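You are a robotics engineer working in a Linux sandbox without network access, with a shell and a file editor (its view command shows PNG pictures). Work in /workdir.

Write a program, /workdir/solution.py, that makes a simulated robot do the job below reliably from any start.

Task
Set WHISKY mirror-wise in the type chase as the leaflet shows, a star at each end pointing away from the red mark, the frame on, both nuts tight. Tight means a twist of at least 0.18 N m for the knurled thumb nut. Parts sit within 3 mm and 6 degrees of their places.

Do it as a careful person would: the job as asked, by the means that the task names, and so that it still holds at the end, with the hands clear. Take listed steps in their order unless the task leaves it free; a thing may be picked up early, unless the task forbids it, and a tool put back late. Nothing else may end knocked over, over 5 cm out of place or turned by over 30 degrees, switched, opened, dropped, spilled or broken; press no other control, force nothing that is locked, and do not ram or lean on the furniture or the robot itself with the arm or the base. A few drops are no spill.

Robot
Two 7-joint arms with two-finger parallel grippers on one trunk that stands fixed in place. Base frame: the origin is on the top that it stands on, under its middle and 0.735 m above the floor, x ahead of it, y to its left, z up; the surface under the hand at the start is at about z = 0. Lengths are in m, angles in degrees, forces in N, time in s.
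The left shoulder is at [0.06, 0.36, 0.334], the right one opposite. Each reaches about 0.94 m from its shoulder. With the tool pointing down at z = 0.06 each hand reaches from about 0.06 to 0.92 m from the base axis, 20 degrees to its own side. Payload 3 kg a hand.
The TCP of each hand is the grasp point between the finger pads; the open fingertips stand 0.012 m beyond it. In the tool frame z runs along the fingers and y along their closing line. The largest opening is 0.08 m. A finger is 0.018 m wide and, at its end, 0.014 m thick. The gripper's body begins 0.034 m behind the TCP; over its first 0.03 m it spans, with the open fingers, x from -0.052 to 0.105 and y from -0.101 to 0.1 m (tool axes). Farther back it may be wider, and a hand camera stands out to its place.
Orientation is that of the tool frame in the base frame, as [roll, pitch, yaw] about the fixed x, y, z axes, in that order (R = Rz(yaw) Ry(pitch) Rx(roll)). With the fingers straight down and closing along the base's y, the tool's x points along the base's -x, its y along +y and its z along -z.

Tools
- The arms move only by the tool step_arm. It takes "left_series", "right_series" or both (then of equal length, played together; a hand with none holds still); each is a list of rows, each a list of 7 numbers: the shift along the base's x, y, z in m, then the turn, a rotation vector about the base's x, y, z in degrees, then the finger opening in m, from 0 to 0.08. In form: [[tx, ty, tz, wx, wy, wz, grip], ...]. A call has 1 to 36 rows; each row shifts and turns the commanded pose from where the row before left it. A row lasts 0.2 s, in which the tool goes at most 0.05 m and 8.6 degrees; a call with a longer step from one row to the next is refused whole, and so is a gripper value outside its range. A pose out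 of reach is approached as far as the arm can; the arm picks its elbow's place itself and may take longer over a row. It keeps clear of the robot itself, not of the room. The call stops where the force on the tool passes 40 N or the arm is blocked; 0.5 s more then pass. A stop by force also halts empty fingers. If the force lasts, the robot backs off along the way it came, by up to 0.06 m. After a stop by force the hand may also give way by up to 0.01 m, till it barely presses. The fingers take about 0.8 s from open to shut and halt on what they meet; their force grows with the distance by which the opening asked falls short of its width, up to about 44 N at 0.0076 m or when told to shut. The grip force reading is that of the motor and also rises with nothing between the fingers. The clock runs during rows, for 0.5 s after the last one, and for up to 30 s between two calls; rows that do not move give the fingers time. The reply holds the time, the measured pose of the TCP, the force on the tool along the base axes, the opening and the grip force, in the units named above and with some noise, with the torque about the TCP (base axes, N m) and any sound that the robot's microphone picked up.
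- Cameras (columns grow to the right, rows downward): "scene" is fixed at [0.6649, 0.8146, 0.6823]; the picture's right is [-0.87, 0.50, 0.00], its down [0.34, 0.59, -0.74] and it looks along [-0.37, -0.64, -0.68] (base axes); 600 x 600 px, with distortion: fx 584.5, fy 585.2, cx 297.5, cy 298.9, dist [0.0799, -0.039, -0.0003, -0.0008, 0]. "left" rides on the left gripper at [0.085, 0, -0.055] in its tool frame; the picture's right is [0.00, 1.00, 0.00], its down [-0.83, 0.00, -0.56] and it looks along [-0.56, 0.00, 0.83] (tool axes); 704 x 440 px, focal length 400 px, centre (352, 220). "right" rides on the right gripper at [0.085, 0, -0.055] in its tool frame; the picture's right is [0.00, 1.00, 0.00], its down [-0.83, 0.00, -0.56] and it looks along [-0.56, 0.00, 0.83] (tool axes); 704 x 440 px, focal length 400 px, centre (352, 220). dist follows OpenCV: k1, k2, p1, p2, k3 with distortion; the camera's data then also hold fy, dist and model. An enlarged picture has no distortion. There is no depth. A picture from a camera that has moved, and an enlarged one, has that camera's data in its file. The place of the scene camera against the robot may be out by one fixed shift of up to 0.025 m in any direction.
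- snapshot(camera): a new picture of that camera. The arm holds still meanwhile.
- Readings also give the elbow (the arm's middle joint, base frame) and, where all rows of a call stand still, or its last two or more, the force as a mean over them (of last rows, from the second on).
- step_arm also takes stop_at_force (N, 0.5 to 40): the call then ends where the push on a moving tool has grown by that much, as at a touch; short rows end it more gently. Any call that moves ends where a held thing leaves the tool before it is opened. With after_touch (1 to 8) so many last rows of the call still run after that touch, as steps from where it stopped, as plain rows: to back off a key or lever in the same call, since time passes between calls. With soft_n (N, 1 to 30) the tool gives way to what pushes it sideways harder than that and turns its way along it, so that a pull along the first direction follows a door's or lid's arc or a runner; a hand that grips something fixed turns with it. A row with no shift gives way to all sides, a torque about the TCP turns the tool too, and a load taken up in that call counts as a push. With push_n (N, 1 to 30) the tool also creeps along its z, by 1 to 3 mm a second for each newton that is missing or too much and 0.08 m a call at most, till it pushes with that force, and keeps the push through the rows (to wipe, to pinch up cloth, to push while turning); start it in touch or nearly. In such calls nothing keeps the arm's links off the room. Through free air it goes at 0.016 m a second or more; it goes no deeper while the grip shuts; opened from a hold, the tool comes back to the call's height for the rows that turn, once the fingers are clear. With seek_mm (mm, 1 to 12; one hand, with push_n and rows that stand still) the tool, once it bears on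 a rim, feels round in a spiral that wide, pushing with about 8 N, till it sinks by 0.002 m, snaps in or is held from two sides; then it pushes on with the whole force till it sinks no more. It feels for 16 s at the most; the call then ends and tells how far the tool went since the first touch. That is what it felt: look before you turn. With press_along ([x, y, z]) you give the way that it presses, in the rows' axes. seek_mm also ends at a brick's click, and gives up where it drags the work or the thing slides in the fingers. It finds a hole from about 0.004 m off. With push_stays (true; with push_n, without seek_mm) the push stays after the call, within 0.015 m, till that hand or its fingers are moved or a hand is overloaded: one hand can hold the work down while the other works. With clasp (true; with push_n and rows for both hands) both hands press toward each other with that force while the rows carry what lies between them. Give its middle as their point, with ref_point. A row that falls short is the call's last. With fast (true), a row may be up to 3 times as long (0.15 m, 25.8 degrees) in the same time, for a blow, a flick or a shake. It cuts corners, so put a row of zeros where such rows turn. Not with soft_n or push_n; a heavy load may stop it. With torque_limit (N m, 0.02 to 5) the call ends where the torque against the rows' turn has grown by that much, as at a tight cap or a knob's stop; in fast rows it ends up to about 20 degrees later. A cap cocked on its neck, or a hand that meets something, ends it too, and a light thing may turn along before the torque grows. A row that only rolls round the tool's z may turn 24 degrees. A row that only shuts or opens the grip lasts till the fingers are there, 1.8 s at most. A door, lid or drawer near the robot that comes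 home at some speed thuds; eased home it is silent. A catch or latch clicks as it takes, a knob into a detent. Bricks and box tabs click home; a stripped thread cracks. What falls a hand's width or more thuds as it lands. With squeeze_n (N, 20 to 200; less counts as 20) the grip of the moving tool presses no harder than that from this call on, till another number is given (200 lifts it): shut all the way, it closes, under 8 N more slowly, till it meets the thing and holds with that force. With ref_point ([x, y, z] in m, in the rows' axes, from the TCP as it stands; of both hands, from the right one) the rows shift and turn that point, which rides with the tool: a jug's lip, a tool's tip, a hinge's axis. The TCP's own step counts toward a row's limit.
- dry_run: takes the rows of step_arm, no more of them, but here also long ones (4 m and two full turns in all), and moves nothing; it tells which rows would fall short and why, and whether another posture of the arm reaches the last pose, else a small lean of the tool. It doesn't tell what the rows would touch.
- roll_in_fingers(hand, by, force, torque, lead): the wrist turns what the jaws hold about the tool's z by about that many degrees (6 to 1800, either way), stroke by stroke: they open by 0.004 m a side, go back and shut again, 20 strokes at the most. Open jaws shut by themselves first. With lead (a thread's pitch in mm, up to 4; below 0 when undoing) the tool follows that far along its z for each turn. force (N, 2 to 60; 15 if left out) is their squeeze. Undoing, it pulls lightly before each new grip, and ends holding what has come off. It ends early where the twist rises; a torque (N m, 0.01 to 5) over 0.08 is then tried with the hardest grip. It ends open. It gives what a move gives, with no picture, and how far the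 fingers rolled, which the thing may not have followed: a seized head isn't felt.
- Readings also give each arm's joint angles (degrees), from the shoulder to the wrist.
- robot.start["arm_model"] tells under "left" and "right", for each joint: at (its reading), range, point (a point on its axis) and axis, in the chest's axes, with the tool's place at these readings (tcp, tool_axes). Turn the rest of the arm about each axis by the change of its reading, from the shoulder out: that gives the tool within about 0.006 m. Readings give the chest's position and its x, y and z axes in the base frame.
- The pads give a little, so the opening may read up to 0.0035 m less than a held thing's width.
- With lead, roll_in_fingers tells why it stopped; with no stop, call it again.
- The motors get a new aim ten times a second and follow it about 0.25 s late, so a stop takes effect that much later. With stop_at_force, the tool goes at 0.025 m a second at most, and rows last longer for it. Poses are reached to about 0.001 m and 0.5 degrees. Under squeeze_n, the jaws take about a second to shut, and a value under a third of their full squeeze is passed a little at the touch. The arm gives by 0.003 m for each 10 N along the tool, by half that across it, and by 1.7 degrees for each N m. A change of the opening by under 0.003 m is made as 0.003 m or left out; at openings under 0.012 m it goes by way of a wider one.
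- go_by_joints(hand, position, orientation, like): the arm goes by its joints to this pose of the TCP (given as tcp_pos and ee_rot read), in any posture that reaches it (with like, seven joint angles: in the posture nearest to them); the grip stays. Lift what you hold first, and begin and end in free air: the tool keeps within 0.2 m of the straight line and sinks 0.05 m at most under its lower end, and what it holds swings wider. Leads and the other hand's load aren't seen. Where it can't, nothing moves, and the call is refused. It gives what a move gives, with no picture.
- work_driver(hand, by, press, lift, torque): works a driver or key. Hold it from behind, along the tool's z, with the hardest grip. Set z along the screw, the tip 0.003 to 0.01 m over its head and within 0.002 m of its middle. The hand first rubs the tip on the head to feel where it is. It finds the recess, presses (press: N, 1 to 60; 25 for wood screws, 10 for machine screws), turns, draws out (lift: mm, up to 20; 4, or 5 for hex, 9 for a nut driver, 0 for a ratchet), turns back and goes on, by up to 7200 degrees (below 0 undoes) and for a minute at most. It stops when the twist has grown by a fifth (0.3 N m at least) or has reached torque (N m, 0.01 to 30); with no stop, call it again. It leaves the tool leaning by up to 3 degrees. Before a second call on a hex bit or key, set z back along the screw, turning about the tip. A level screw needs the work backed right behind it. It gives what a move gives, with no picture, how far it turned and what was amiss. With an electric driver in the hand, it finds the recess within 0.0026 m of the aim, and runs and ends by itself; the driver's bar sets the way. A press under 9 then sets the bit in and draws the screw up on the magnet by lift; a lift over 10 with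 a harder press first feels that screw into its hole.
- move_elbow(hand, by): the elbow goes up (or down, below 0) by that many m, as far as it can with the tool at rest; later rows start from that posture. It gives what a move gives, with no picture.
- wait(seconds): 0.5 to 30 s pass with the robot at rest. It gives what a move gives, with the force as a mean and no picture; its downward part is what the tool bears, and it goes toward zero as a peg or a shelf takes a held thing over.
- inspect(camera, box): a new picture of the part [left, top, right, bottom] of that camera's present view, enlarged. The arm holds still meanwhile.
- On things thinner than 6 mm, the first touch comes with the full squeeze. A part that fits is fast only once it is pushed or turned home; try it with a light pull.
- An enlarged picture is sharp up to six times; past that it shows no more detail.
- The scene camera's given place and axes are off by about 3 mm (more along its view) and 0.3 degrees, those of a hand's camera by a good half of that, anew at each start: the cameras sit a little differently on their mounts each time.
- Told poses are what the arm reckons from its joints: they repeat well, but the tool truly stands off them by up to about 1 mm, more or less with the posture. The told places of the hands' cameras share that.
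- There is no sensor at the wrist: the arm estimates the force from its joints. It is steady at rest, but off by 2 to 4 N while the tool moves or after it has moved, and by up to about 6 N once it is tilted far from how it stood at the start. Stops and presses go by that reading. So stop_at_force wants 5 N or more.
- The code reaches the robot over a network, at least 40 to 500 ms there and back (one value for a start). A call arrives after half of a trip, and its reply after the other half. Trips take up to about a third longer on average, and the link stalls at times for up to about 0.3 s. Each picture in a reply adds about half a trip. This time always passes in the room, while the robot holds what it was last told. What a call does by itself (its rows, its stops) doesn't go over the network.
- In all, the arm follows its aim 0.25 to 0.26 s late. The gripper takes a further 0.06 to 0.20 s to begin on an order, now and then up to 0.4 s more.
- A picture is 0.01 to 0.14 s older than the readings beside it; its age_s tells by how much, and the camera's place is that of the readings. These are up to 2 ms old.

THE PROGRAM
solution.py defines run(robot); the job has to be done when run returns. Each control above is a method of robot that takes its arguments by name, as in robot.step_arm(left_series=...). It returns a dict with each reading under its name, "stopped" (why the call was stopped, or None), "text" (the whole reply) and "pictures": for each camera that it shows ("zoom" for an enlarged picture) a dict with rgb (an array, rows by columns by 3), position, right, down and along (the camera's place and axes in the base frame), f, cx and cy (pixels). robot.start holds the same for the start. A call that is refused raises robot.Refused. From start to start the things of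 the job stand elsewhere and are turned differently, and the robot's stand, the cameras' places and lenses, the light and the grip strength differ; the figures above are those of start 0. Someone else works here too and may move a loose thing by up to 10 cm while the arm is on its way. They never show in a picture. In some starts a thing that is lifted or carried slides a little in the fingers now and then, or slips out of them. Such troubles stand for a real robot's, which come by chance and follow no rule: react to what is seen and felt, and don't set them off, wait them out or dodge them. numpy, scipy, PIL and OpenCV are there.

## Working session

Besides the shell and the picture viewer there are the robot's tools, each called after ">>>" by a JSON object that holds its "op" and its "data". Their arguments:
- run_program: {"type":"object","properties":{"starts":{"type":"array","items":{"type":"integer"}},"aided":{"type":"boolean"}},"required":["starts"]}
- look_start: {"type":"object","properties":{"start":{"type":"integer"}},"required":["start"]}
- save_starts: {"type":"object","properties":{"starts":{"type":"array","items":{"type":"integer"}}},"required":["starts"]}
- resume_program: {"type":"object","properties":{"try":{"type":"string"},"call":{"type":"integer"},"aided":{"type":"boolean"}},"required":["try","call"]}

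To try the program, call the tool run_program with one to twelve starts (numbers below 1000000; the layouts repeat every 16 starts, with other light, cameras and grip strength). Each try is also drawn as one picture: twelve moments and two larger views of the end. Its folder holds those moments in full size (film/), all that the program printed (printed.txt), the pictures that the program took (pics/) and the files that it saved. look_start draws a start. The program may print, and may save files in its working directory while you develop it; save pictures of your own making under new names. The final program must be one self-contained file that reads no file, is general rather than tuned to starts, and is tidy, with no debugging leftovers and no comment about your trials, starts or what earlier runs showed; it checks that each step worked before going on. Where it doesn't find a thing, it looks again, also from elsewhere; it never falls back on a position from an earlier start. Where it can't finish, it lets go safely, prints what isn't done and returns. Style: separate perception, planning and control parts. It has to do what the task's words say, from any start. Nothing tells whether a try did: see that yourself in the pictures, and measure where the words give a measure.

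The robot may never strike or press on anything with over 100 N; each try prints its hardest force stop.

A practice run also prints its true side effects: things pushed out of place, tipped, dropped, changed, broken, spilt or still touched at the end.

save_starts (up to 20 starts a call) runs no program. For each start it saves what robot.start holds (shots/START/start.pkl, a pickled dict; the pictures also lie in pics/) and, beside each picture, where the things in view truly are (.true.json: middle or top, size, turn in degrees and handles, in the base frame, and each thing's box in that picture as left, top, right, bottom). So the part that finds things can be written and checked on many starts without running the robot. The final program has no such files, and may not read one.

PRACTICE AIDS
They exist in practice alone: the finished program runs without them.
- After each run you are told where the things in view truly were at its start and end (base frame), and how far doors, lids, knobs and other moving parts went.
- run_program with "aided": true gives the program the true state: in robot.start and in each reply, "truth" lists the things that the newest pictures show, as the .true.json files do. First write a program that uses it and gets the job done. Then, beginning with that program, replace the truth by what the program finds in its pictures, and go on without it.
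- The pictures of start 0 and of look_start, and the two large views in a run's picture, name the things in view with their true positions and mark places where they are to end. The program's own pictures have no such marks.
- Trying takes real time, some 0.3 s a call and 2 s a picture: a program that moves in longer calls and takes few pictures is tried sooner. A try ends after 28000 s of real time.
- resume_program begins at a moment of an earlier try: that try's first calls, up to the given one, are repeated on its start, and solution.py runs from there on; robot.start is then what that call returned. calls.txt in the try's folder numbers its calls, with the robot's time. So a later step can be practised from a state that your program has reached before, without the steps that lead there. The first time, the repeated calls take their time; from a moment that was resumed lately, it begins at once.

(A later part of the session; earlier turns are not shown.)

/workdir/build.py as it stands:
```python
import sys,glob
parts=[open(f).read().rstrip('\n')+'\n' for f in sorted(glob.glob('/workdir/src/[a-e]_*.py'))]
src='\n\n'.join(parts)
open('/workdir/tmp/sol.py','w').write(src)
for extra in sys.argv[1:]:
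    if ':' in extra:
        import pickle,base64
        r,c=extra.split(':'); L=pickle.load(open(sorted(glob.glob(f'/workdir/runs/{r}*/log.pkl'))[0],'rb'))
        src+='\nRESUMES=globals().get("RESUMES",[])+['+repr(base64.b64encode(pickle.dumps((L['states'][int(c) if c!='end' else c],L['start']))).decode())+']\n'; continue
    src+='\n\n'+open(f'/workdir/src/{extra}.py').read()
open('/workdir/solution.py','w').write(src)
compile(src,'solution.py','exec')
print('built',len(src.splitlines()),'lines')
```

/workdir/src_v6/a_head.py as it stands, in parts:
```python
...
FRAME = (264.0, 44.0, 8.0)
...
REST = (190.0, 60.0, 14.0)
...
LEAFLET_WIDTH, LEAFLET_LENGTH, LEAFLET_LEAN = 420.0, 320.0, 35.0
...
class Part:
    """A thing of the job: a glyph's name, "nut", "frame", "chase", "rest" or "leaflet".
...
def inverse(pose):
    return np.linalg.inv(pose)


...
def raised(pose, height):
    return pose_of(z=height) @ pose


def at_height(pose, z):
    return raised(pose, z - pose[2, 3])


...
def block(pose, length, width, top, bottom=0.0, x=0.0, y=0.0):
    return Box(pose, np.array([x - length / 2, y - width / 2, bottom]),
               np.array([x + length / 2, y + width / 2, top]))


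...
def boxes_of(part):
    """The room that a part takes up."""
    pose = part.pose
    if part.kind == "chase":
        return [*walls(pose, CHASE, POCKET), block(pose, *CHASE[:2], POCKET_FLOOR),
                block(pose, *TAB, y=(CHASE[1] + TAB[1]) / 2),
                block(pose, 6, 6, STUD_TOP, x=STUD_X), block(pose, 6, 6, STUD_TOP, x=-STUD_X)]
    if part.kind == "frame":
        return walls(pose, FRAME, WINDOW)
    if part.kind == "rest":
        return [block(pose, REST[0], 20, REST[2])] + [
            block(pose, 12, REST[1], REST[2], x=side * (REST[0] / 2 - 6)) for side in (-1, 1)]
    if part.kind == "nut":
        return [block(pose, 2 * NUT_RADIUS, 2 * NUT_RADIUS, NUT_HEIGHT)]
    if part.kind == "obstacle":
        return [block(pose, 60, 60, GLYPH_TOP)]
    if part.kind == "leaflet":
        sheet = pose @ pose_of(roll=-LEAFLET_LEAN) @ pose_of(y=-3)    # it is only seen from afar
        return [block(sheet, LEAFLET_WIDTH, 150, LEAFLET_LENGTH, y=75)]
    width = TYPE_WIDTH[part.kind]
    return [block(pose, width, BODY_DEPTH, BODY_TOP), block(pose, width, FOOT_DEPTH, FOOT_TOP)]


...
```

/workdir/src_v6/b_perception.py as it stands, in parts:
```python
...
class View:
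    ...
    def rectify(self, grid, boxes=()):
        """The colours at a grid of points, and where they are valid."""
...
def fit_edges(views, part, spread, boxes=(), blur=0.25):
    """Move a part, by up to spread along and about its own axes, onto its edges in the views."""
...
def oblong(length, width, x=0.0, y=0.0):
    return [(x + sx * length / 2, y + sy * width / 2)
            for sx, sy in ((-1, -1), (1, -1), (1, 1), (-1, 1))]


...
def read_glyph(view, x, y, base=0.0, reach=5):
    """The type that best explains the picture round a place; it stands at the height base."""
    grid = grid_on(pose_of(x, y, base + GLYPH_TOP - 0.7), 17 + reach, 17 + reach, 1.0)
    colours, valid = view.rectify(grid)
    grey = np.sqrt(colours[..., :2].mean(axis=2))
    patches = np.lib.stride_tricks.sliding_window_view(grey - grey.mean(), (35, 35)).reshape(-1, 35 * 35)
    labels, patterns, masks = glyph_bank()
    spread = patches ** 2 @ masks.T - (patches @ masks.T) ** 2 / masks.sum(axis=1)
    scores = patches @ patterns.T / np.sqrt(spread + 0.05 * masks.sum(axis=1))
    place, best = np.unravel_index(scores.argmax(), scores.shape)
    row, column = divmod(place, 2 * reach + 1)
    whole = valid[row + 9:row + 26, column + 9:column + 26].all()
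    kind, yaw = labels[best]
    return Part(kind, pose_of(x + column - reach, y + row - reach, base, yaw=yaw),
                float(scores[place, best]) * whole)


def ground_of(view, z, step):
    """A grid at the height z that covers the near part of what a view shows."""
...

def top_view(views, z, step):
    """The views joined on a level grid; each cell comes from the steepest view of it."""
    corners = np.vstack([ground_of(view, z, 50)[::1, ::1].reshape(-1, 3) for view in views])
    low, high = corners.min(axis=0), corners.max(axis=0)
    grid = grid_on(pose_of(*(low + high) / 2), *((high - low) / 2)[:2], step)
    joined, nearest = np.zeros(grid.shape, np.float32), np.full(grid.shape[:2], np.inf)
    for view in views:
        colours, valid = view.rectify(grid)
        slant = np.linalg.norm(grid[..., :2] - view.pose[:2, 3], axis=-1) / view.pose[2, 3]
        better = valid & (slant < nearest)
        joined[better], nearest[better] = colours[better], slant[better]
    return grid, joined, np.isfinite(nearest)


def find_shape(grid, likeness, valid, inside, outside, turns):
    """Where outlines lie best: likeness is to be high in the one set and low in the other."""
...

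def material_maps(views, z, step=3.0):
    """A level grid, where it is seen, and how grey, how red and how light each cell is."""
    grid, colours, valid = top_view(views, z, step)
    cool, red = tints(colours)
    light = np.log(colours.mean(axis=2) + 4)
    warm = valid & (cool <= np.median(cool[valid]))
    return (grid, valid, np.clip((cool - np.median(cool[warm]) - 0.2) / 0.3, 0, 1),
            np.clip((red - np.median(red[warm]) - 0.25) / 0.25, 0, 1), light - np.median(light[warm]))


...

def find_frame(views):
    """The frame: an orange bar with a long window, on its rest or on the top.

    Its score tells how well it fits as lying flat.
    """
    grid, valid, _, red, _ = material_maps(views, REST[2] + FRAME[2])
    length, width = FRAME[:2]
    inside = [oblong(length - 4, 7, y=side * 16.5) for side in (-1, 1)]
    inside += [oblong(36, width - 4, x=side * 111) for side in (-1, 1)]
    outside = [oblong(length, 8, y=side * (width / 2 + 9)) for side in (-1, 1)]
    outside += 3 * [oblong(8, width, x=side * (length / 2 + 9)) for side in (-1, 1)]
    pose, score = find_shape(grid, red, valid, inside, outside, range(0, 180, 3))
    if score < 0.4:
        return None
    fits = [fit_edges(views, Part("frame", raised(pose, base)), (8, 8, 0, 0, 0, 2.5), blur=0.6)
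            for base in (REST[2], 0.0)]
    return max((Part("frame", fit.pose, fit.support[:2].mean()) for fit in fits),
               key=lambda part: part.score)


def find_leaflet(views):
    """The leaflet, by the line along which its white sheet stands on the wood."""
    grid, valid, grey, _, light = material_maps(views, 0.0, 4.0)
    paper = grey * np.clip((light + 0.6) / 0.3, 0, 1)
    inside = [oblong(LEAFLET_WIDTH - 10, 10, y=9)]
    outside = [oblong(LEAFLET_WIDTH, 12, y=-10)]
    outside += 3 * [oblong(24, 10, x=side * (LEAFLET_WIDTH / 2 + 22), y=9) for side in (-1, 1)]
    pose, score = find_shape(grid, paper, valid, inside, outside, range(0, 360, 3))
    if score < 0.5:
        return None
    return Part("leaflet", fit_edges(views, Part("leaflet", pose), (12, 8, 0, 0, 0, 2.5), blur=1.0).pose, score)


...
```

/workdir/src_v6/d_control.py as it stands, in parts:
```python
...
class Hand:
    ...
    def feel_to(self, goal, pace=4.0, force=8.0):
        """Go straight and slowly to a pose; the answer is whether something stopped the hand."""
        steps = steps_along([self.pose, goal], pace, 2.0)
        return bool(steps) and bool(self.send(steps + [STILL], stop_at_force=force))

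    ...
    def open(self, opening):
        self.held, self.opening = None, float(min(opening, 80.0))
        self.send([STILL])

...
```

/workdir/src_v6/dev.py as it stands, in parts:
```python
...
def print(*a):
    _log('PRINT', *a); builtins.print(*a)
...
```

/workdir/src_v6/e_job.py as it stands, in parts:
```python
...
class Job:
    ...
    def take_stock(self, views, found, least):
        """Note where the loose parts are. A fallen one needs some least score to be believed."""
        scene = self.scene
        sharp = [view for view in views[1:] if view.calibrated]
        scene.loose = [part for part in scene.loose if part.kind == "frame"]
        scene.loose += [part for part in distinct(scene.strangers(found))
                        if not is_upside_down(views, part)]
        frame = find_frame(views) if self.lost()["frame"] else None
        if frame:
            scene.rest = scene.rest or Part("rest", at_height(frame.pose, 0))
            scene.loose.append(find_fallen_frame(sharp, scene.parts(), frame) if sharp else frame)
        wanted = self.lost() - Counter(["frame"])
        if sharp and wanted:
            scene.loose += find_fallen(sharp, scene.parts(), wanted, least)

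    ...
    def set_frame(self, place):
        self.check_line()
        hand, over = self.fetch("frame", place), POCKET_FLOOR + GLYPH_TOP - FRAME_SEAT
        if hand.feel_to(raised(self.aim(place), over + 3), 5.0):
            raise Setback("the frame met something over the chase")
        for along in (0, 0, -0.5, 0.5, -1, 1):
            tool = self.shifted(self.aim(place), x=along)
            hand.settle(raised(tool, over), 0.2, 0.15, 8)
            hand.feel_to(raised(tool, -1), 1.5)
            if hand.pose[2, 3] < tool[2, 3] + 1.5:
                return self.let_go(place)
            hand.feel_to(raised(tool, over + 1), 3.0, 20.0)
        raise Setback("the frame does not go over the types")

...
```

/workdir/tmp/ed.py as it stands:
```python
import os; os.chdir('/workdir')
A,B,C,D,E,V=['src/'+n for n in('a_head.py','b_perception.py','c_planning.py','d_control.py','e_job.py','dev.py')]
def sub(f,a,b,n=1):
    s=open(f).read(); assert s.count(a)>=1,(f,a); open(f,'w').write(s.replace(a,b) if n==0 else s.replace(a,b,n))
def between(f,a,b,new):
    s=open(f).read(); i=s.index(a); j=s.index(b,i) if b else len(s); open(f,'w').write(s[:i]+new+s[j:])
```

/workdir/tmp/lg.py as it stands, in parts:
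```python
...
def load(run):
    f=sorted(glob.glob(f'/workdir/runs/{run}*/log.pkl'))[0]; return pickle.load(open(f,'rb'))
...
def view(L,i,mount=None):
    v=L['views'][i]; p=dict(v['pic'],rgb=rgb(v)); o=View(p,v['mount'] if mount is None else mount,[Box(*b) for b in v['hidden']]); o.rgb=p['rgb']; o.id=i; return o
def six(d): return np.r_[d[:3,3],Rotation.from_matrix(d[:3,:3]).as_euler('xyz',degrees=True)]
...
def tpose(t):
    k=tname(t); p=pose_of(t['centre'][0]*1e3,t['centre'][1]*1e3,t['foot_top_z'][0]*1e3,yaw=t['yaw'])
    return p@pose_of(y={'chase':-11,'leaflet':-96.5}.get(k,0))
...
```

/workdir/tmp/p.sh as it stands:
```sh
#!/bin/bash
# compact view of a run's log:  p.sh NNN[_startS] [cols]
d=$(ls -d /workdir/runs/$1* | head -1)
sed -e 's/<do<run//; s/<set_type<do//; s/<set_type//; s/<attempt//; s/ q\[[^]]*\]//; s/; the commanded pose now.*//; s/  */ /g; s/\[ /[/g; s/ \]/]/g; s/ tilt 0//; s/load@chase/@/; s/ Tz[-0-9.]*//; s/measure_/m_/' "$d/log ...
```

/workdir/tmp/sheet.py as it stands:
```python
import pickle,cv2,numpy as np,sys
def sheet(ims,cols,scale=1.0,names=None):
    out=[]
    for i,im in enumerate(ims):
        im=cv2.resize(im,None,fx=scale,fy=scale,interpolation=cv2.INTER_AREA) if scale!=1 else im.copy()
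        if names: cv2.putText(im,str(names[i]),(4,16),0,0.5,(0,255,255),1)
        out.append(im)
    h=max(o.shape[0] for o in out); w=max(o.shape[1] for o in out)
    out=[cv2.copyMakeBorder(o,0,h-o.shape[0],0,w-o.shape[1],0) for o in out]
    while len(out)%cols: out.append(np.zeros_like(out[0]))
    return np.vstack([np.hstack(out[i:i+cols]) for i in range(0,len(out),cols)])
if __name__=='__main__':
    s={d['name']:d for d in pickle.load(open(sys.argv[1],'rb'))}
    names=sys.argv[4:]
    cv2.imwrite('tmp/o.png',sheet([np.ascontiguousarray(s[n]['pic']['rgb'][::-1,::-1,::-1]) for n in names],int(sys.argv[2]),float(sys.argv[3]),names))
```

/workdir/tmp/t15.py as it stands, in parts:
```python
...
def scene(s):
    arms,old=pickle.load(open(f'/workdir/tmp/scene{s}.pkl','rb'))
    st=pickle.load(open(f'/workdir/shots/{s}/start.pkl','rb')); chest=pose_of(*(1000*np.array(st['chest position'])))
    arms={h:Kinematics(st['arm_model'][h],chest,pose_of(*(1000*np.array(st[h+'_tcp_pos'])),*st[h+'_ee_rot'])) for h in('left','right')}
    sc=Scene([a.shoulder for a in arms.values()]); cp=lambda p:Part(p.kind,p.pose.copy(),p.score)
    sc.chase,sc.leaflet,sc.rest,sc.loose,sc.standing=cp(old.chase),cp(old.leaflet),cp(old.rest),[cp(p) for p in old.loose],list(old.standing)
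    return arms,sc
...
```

View /workdir/tmp/o.png

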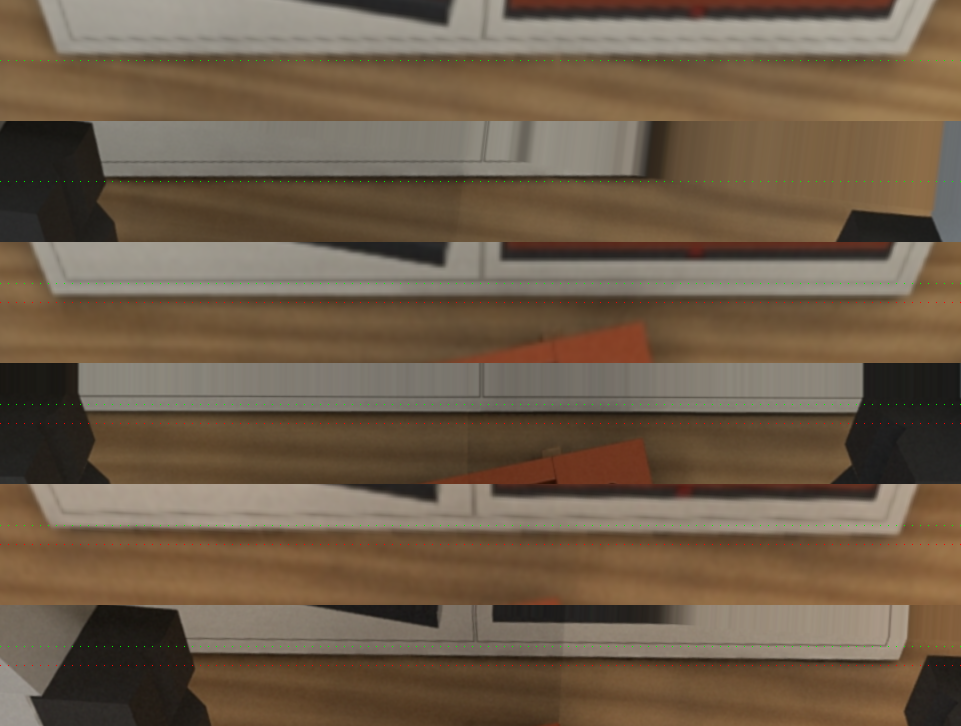

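```bash
cd /workdir; cat > tmp/e34.py <<'EOF'
from ed import *
sub(B,'''def top_view(views, z, step):
    """The views joined on a level grid; each cell comes from the steepest view of it."""
    corners = np.vstack([ground_of(view, z, 50)[::1, ::1].reshape(-1, 3) for view in views])''','''def top_view(views, z, step, boxes=()):
    """The views joined on a level grid; each cell comes from the steepest view of it."""
    corners = np.vstack([ground_of(view, z, 50).reshape(-1, 3) for view in views])''')
sub(B,'''        colours, valid = view.rectify(grid)
        slant =''','''        colours, valid = view.rectify(grid, boxes)
        slant =''')
sub(B,'''def material_maps(views, z, step=3.0):''','''def material_maps(views, z, step=3.0, boxes=()):''')
sub(B,'''top_view(views, z, step)
    cool''','''top_view(views, z, step, boxes)
    cool''')
sub(B,"np.median(red[warm]) - 0.25) / 0.25, 0, 1)","np.median(red[warm]) - 0.12) / 0.18, 0, 1)")
between(B,"def find_frame(views):","def find_leaflet",'''def find_frame(views, leaflet):
    """The frame: an orange bar with a long window, on its rest or on the top.

    Its score tells how well it fits as lying flat.
    """
    length, width = FRAME[:2]
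    inside = [oblong(length - 4, 7, y=side * 16.5) for side in (-1, 1)]
    inside += [oblong(36, width - 4, x=side * 111) for side in (-1, 1)]
    outside = [oblong(length, 8, y=side * (width / 2 + 9)) for side in (-1, 1)]
    outside += 3 * [oblong(8, width, x=side * (length / 2 + 9)) for side in (-1, 1)]
    found = []
    for base in (REST[2], 0.0):
        grid, valid, _, red, _ = material_maps(views, base + FRAME[2], boxes=boxes_of(leaflet))
        pose, score = find_shape(grid, red, valid, inside, outside, range(0, 180, 3))
        if score > 0.4:
            fit = fit_edges(views, Part("frame", raised(pose, base)), (8, 8, 0, 0, 0, 2.5), blur=0.6)
            found.append(Part("frame", fit.pose, fit.support[:2].mean()))
    return max(found, key=lambda part: part.score, default=None)


''')
sub(B,'''    inside = [oblong(LEAFLET_WIDTH - 10, 10, y=9)]
    outside = [oblong(LEAFLET_WIDTH, 12, y=-10)]''','''    inside = [oblong(LEAFLET_WIDTH - 10, 10, y=8)]
    outside = [oblong(LEAFLET_WIDTH, 12, y=-3)]''')
sub(B,'''    return Part("leaflet", fit_edges(views, Part("leaflet", pose), (12, 8, 0, 0, 0, 2.5), blur=1.0).pose, score)''',
'''    fit = fit_edges(views, Part("leaflet", pose), (12, 2, 0, 0, 0, 1.5), blur=1.0)
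    return Part("leaflet", fit.pose, score)''')
sub(E,"find_frame(views) if","find_frame(views, scene.leaflet) if")
EOF
(cd tmp; python3 e34.py); python3 build.py dev; cat > tmp/t21.py <<'EOF'
from lg import *
import time
S=pickle.load(open('/workdir/tmp/surveys.pkl','rb'))
for s in S:
    T=s['T']
    if not(s['first'] or 'frame' in T and (T['frame']['centre'][2]<0.01 or T['frame']['tilt']>2)): continue
    V=[view(s,i) for i in range(4)]; t0=time.time(); lf=find_leaflet(V); o=f"{s['run']} {s['i']} lf {lf.score:.2f}"
    if 'leaflet' in T: o+=str(six(inverse(at_height(tpose(T['leaflet']),0))@lf.pose)[[0,1,5]])
    fr=find_frame(V,lf)
    if 'frame' in T:
        o+=f" fr tilt {T['frame']['tilt']} "+(f"{fr.score:.2f} {six(inverse(tpose(T['frame']))@fr.pose)[[0,1,2,5]]}" if fr else 'NONE')
    print(o,round(time.time()-t0,1))
EOF
python3 tmp/t21.py
```

```text
built 2290 lines
034_start12 0 lf 0.81[-4.05 -0.74 -0.38] fr tilt 0 0.76 [  0.27   0.01   0.   179.59] 4.8
034_start7 0 lf 0.86[ 7.12 -2.03  0.17] fr tilt 0 0.58 [  2.13  -1.51  -0.   179.77] 4.6
034_start8 0 lf 0.83[-0.61  0.06  0.34] fr tilt 0 0.67 [  0.53  -0.7   -0.   179.56] 4.4
034_start9 0 lf 0.83[ 4.53 -2.43 -0.43] fr tilt 0 0.61 [  1.14  -1.86   0.   179.93] 4.5
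038_start0 0 lf 0.86[-2.52 -0.37  0.64] fr tilt 0 0.70 [  -0.26   -0.1     0.   -179.46] 4.8
038_start1 0 lf 0.82[ 2.16 -1.59 -0.4 ] fr tilt 0 0.48 [  3.04   0.31  -0.   179.73] 4.6
038_start1 68 lf 0.85[-5.36  1.17 -0.22] fr tilt 19 0.31 [-1.32 -3.62  0.   -1.18] 5.1
038_start1 73 lf 0.84[-4.98  1.22 -0.22] fr tilt 19 0.35 [-1.47 -2.06  0.   -0.33] 4.7
038_start1 78 lf 0.85[-3.78  0.81 -0.42] fr tilt 19 0.32 [-1.46 -3.97  0.   -0.68] 4.2
038_start1 83 lf 0.84[-5.48  1.12 -0.25] fr tilt 19 0.35 [-1.37 -1.87  0.   -0.21] 5.1
038_start1 88 lf 0.85[-5.37  1.43 -0.17] fr tilt 19 0.35 [-1.26 -1.91  0.   -0.08] 4.5
038_start1 93 lf 0.85[-5.11  1.11 -0.22] fr tilt 19 0.36 [-1.35 -2.02  0.   -0.29] 4.8
038_start14 0 lf 0.84[-5.14 -2.08 -0.44] fr tilt 0 0.62 [ -0.03  -1.99  -0.   179.64] 4.3
038_start14 80 lf 0.86[ 3.48  0.74 -0.42] fr tilt 180 0.83 [ 0.75 -1.25  0.   -0.43] 4.1
038_start14 85 lf 0.84[ 3.35  0.61 -0.49] fr tilt 180 0.83 [ 0.86 -1.24  0.   -0.45] 3.9
038_start14 90 lf 0.84[ 2.99  0.28 -0.45] fr tilt 180 0.80 [ 0.9  -1.36  0.   -0.46] 4.1
038_start14 95 lf 0.85[ 3.04  0.59 -0.49] fr tilt 180 0.81 [ 0.76 -1.28  0.   -0.45] 4.2
038_start14 100 lf 0.85[ 2.83  0.47 -0.49] fr tilt 180 0.81 [ 0.83 -1.19 -0.   -0.47] 4.3
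038_start14 105 lf 0.82[ 2.97  0.54 -0.5 ] fr tilt 180 0.82 [ 0.92 -1.25  0.   -0.46] 4.1
038_start15 0 lf 0.79[-2.84  1.25  0.14] fr tilt 0 0.48 [   0.94    1.1     0.   -179.4 ] 3.8
038_start15 74 lf 0.79[ 2.33 -1.52  0.14] fr tilt 19 0.35 [  -0.53    1.47    0.   -179.56] 4.1
038_start15 79 lf 0.78[ 2.3  -2.36  0.13] fr tilt 19 0.32 [  -1.27   -0.19   14.   -179.76] 4.3
038_start15 84 lf 0.78[ 3.8  -1.68  0.16] fr tilt 19 0.35 [  -1.56    0.14   14.   -179.7 ] 4.2
038_start15 89 lf 0.79[-6.38 -1.74  0.16] fr tilt 19 0.35 [  -0.86   -0.72    0.   -179.48] 4.2
038_start15 94 lf 0.79[ 3.04 -1.68  0.13] fr tilt 19 0.37 [  -1.4     0.38   14.   -179.6 ] 3.9
038_start15 99 lf 0.79[-6.48 -1.43  0.1 ] fr tilt 19 0.33 [  -0.63    1.14    0.   -179.58] 3.9
039_start1 0 lf 0.85[-5.26  1.19 -0.23] fr tilt 19 0.34 [-1.34 -1.86  0.   -0.26] 4.1
039_start1 7 lf 0.84[-5.49  1.07 -0.23] fr tilt 0 0.75 [ -0.03   1.43   0.   179.44] 4.0
040_start14 0 lf 0.84[ 3.04  1.03 -0.45] fr tilt 180 0.82 [ 0.76 -1.3   0.   -0.47] 4.0
041_start15 0 lf 0.79[ 3.46 -2.05  0.29] fr tilt 19 0.34 [  -1.11    0.29   14.   -179.49] 4.1
041_start15 7 lf 0.79[ 3.11 -2.02  0.18] fr tilt 0 0.61 [0.91 1.08 0.   0.3 ] 3.7
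042_start32 0 lf 0.83[-1.5  -1.15  0.48] fr tilt 0 0.49 [  -2.55    0.32    0.   -179.43] 3.8
042_start33 0 lf 0.79[-0.34 -0.28  0.24] fr tilt 0 0.71 [  -1.91   -0.53   -0.   -179.97] 3.8
042_start34 0 lf 0.83[ 4.   -1.27  0.26] fr tilt 0 0.60 [  -2.      0.61    0.   -179.89] 3.9
042_start35 0 lf 0.77[-4.62 -3.31  0.17] fr tilt 0 0.73 [   0.2    -2.08   -0.   -179.71] 3.9
042_start36 0 lf 0.84[ 5.87  0.04 -0.21] fr tilt 0 0.63 [   0.17   -0.06   -0.   -179.81] 3.8
042_start37 0 lf 0.77[-4.04 -0.72 -0.11] fr tilt 0 0.57 [   1.45   -1.33   -0.   -179.88] 3.8
042_start38 0 lf 0.77[-6.3  -1.02  0.15] fr tilt 0 0.55 [  -4.08   -0.38    0.   -180.  ] 3.7
042_start39 0 lf 0.88[-4.52  2.    0.09] fr tilt 0 0.86 [ -0.13   2.03  -0.   179.72] 3.7
043_start36 0 lf 0.83[-3.4   0.24 -0.26] fr tilt 0 0.62 [   0.09   -0.     -0.   -179.82] 3.8
043_start38 0 lf 0.73[-7.41 -1.65 -0.25] fr tilt 0 0.55 [  -4.49   -0.44    0.   -179.95] 3.6
043_start40 0 lf 0.83[5.87 0.71 0.24] fr tilt 0 0.85 [  -0.9     0.9    -0.   -179.49] 3.9
043_start41 0 lf 0.84[-8.37  0.3  -0.76] fr tilt 0 0.51 [  0.32  -0.17  -0.   179.83] 4.1
043_start42 0 lf 0.79[5.81 0.07 0.  ] fr tilt 0 0.70 [   0.96    0.45   -0.   -179.47] 4.1
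043_start43 0 lf 0.88[ 3.97  0.92 -0.08] fr tilt 0 0.56 [  0.8    2.79   0.   179.7 ] 4.1
043_start43 55 lf 0.87[ 4.94 -0.08 -0.05] fr tilt 16 0.36 [ -0.18   0.89   0.   179.78] 4.2
043_start43 61 lf 0.87[ 5.07 -0.17 -0.08] fr tilt 18 0.34 [ -0.35   0.82   0.   179.63] 4.2
043_start43 68 lf 0.87[-4.52 -0.05 -0.1 ] fr tilt 0 0.81 [-0.55  0.27  0.   -0.4 ] 3.9
043_start43 76 lf 0.87[-4.02  0.08 -0.04] fr tilt 0 0.82 [-0.54  0.03 -0.   -0.42] 3.8
043_start43 85 lf 0.88[ 5.07  0.02 -0.08] fr tilt 0 0.78 [-0.56  0.11 -0.   -0.43] 3.8
043_start43 94 lf 0.87[ 4.72  0.04 -0.05] fr tilt 0 0.78 [-0.63 -0.09 -0.   -0.42] 3.8
043_start44 0 lf 0.87[-9.5   1.76 -0.66] fr tilt 0 0.60 [ -1.34   3.02  -0.   179.34] 4.0
043_start45 0 lf 0.79[ 3.5  -4.91 -0.24] fr tilt 0 0.62 [ -2.61  -4.35  -0.   179.64] 4.0
043_start46 0 lf 0.79[-5.88 -0.01 -0.52] fr tilt 0 0.53 [  0.46  -0.97  -0.   179.49] 3.9
043_start47 0 lf 0.80[-7.37 -0.55 -0.04] fr tilt 0 0.65 [  -2.63   -0.25    0.   -179.62] 4.0
043_start54 0 lf 0.77[-6.23 -1.77 -0.05] fr tilt 0 0.63 [  -0.96   -2.3    -0.   -179.62] 3.9
043_start59 0 lf 0.87[ 5.27 -0.34 -0.16] fr tilt 0 0.66 [ -0.95  -0.05  -0.   179.59] 4.2
```

```bash
cd /workdir; grep -n -B5 -A5 "passed its limit" runs/043_start42/log.txt | grep -v ' view ' | sed -e 's/<run_nut_down<tighten_nut//; s/  */ /g' | cut -c1-260; for s in 41 45 46 47 59; do echo $s; tmp/p.sh 043_start$s 170 | grep -B6 "did not get" | head -7; done
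```

```text
300-#250 427s l settle<set_frame<fit n5 [420.1 253.3 62.7] h-133.6 p-0.7 F[-0.6, -2.9, -0.1] Tz0.14 w43.3 q[-49, 20, 53, 155, -52, 20, -80] load@chase [ 0.26 -0.47 48.56 -0.17 -0.21 -0.19] 
301-#251 429s l settle<set_frame<fit n5 [420.1 253.5 63.1] h-133.3 p-0.7 F[-1.4, -3.9, 0.3] Tz0.07 w43.3 q[-49, 20, 53, 156, -52, 19, -80] load@chase [ 0.12 -0.42 48.96 0.13 -0.21 0.11] 
302-#252 431s l settle<set_frame<fit n5 [419.7 252. 62.8] h-133.3 p-0.7 F[-0.9, -3.6, 0.3] Tz0.07 w43.3 q[-48, 20, 53, 156, -52, 19, -80] load@chase [ 1.49 0.32 48.66 0.13 -0.21 0.11] 
303-#253 432s l settle<set_frame<fit n5 [420. 253.4 62.9] h-133.3 p-0.7 F[-0.6, -3.8, 1.0] Tz0.03 w43.3 q[-49, 20, 53, 156, -52, 19, -80] load@chase [ 0.26 -0.42 48.76 0.13 -0.21 0.11] 
304-#254 434s l settle<set_frame<fit n5 [419.9 253.4 62.5] h-133.3 p-0.1 F[-0.9, -3.9, 1.4] Tz0.06 w43.3 q[-48, 20, 52, 156, -54, 19, -79] load@chase [ 0.18 -0.47 48.14 0.23 0.39 0.11] 
305:#255 438s l feel_to<set_frame<fit n20 [420.1 253.7 37. ] h-133.4 p-0.2 F[2.1, -4.0, -1.1] Tz0.04 w43.5 q[-40, 25, 43, 153, -63, 18, -72] load@chase [-0.15 -0.67 22.68 -0.17 0.29 0.01] stopped in row 20 (left hand): the force on the tool passed its limit at
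306-#256 440s l open<let_go<set_frame n1 [420. 253.7 36.8] h-133.4 p-0.3 F[1.9, -4.0, 0.5] Tz0.07 w57.4 q[-40, 25, 43, 153, -63, 18, -72] 
307-#257 441s l lift<let_go<set_frame n6 [420.4 253.1 100.3] h-133.4 p-0.3 F[1.5, -4.2, 0.6] Tz0.05 w57.4 q[-68, 13, 77, 159, -35, 22, -92] 
309- fit84 chase measure_chase<let_go<set_frame move [ 0.05 -0.22 -0.15 0. 0. -0.02] support [0.58 0.58 0.37 0.43 0.24 0.66] truth -0.5 -0.4 -0.2 yaw -0.2 tilt 0
310- fit85 frame measure_member<let_go<set_frame move [-0.72 -0.71 0. 0. -0. -0.03] support [0.74 0.77 0.67 0.49 0.68 0.84] truth 0.5 0.8 -0.7 yaw -0.2 tilt 0
41
#135 227s r follow<go_by<travel n28 [256.2 319.4 100.] h-129.5 p-0.1 F[-0.1, 0.7, 1.5] w42.6 
 fit42 S m_upright<take<take_any move [-0.37 0.01 -0. 0. -0. 0.64] support [0.71 0.56 0.69 0.61 0.71 0.26] truth 0.2 0.2 -0.0 yaw -0.4
#138 230s r follow<take<take_any n4 [254. 320.5 70.] h-129.5 p-0.1 F[0.4, 1.1, 1.9] w42.6 
#139 232s r feel_to<take<take_any n10 [254.3 320.7 32.1] h-129.0 p-0.1 F[0.8, 0.6, 2.4] w42.6 
#140 234s r shut<take<take_any n2 [253.7 321.1 32.4] h-129.0 p0.3 F[1.3, 0.9, 2.6] w24.3 
#141 235s r open<take<take_any n1 [253.7 321.1 32.4] h-129.0 p0.3 F[1.0, 0.5, 2.3] w43.3 
PRINT Setback: the fingers did not get the S.
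45
 fit35 I m_upright<take<take_any move [0.21 -0.62 -0. -0. 0. -0.62] support [0.61 0.68 0.61 0.72 0.67 0.29] truth 0.3 0.1 -0.0 yaw 0.4
#111 193s r follow<take<take_any n4 [241.7 269.5 69.6] h25.3 p15.0 F[0.1, -0.8, 0.7] w41.6 
#112 195s r feel_to<take<take_any n10 [242.3 269.2 32.4] h25.3 p15.0 F[-0.2, -0.1, 1.6] w41.6 
#113 197s r settle<take<take_any n5 [242.3 269.3 32.5] h25.3 p15.0 F[-0.1, -0.1, 1.4] w41.6 
#114 198s r shut<take<take_any n2 [242.3 269.1 32.] h25.3 p15.0 F[-0.2, -0.1, 1.6] w22.7 
#115 200s r open<take<take_any n1 [242.3 269.1 32.1] h25.3 p15.0 F[-0.2, 0.0, 1.7] w41.6 
PRINT Setback: the fingers did not get the I.
46
#162 261s l follow<go_by<travel n17 [465.4 374.1 99.6] h14.7 p0.1 F[-1.9, -0.2, 0.2] w38.2 
 fit49 K m_upright<take<take_any move [-0.77 0.47 0. -0. -0. 3.08] support [0.69 0.75 0.68 0.72 0.66 0.47] truth 0.5 0.2 0.0 yaw 0.1
#164 263s l follow<take<take_any n4 [466.5 374.2 69.9] h15.2 p0.1 F[-1.4, 0.9, 0.3] w38.2 
#165 266s l feel_to<take<take_any n10 [465.2 374.1 32.2] h15.2 p0.1 F[-2.7, 0.4, 0.1] w38.2 
#166 267s l shut<take<take_any n2 [465.1 374.1 32.1] h15.2 p-0.4 F[-2.3, 0.8, -0.2] w0.0 
#167 268s l open<take<take_any n1 [465.1 374.1 32.1] h15.2 p-0.4 F[-2.3, 0.8, -0.3] w37.9 
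PRINT Setback: the fingers did not get the K.
47
 fit21 W m_upright<take<take_any move [-0.36 0.39 -0. -0. -0. -2.] support [0.53 0.69 0.53 0.7 0.56 0.45] truth -0.4 0.0 -0.0 yaw -0.0
#69 108s r follow<take<take_any n4 [355.4 354.8 70.3] h4.3 p0.5 F[-0.9, 0.0, 1.1] w37.8 
#70 111s r feel_to<take<take_any n10 [353.8 355.3 31.9] h3.8 p0.0 F[1.0, 0.4, 0.7] w37.8 
#71 113s r settle<take<take_any n5 [354.9 355.2 31.9] h3.8 p0.0 F[0.4, 0.6, 1.0] w37.8 
#72 114s r shut<take<take_any n2 [354.9 355.2 31.8] h3.8 p0.0 F[0.4, 0.5, 1.1] w0.0 
#73 116s r open<take<take_any n1 [354.9 355.2 31.8] h3.8 p0.0 F[0.4, 0.5, 1.0] w38.1 
PRINT Setback: the fingers did not get the W.
59
 fit28 H m_upright<take<take_any move [-0.26 0.03 -0. -0. -0. 1.06] support [0.64 0.89 0.69 0.89 0.75 0.5] truth -0.5 1.9 -0.0 yaw 0.1
#88 159s r follow<take<take_any n4 [212. 290.4 70.1] h150.9 p-15.2 F[-0.2, -1.4, -2.0] w27.8 
#89 161s r feel_to<take<take_any n10 [213.6 290.5 31.4] h150.9 p-15.2 F[-0.2, -1.3, -1.6] w27.8 
#90 163s r settle<take<take_any n5 [212.3 291. 32.4] h151.0 p-14.6 F[-0.7, -1.2, -2.0] w27.8 
#91 165s r shut<take<take_any n2 [212.3 291. 32.3] h151.0 p-14.6 F[-0.7, -1.2, -2.0] w0.0 
#92 166s r open<take<take_any n1 [212.3 291. 32.3] h151.0 p-14.6 F[-0.8, -1.1, -1.9] w28.0 
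PRINT Setback: the fingers did not get the H.
```

```bash
cd /workdir; cat > tmp/e35.py <<'EOF'
from ed import *
sub(A,"block(sheet, LEAFLET_WIDTH, 150,","block(sheet, LEAFLET_WIDTH + 20, 150,")
sub(E,'''            hand.feel_to(raised(tool, -1), 1.5)
''','''            if not hand.feel_to(raised(tool, 3), 1.5):
                hand.feel_to(raised(tool, -0.5), 0.6)
''')
EOF
(cd tmp; python3 e35.py); python3 build.py dev
```

```text
built 2291 lines
```

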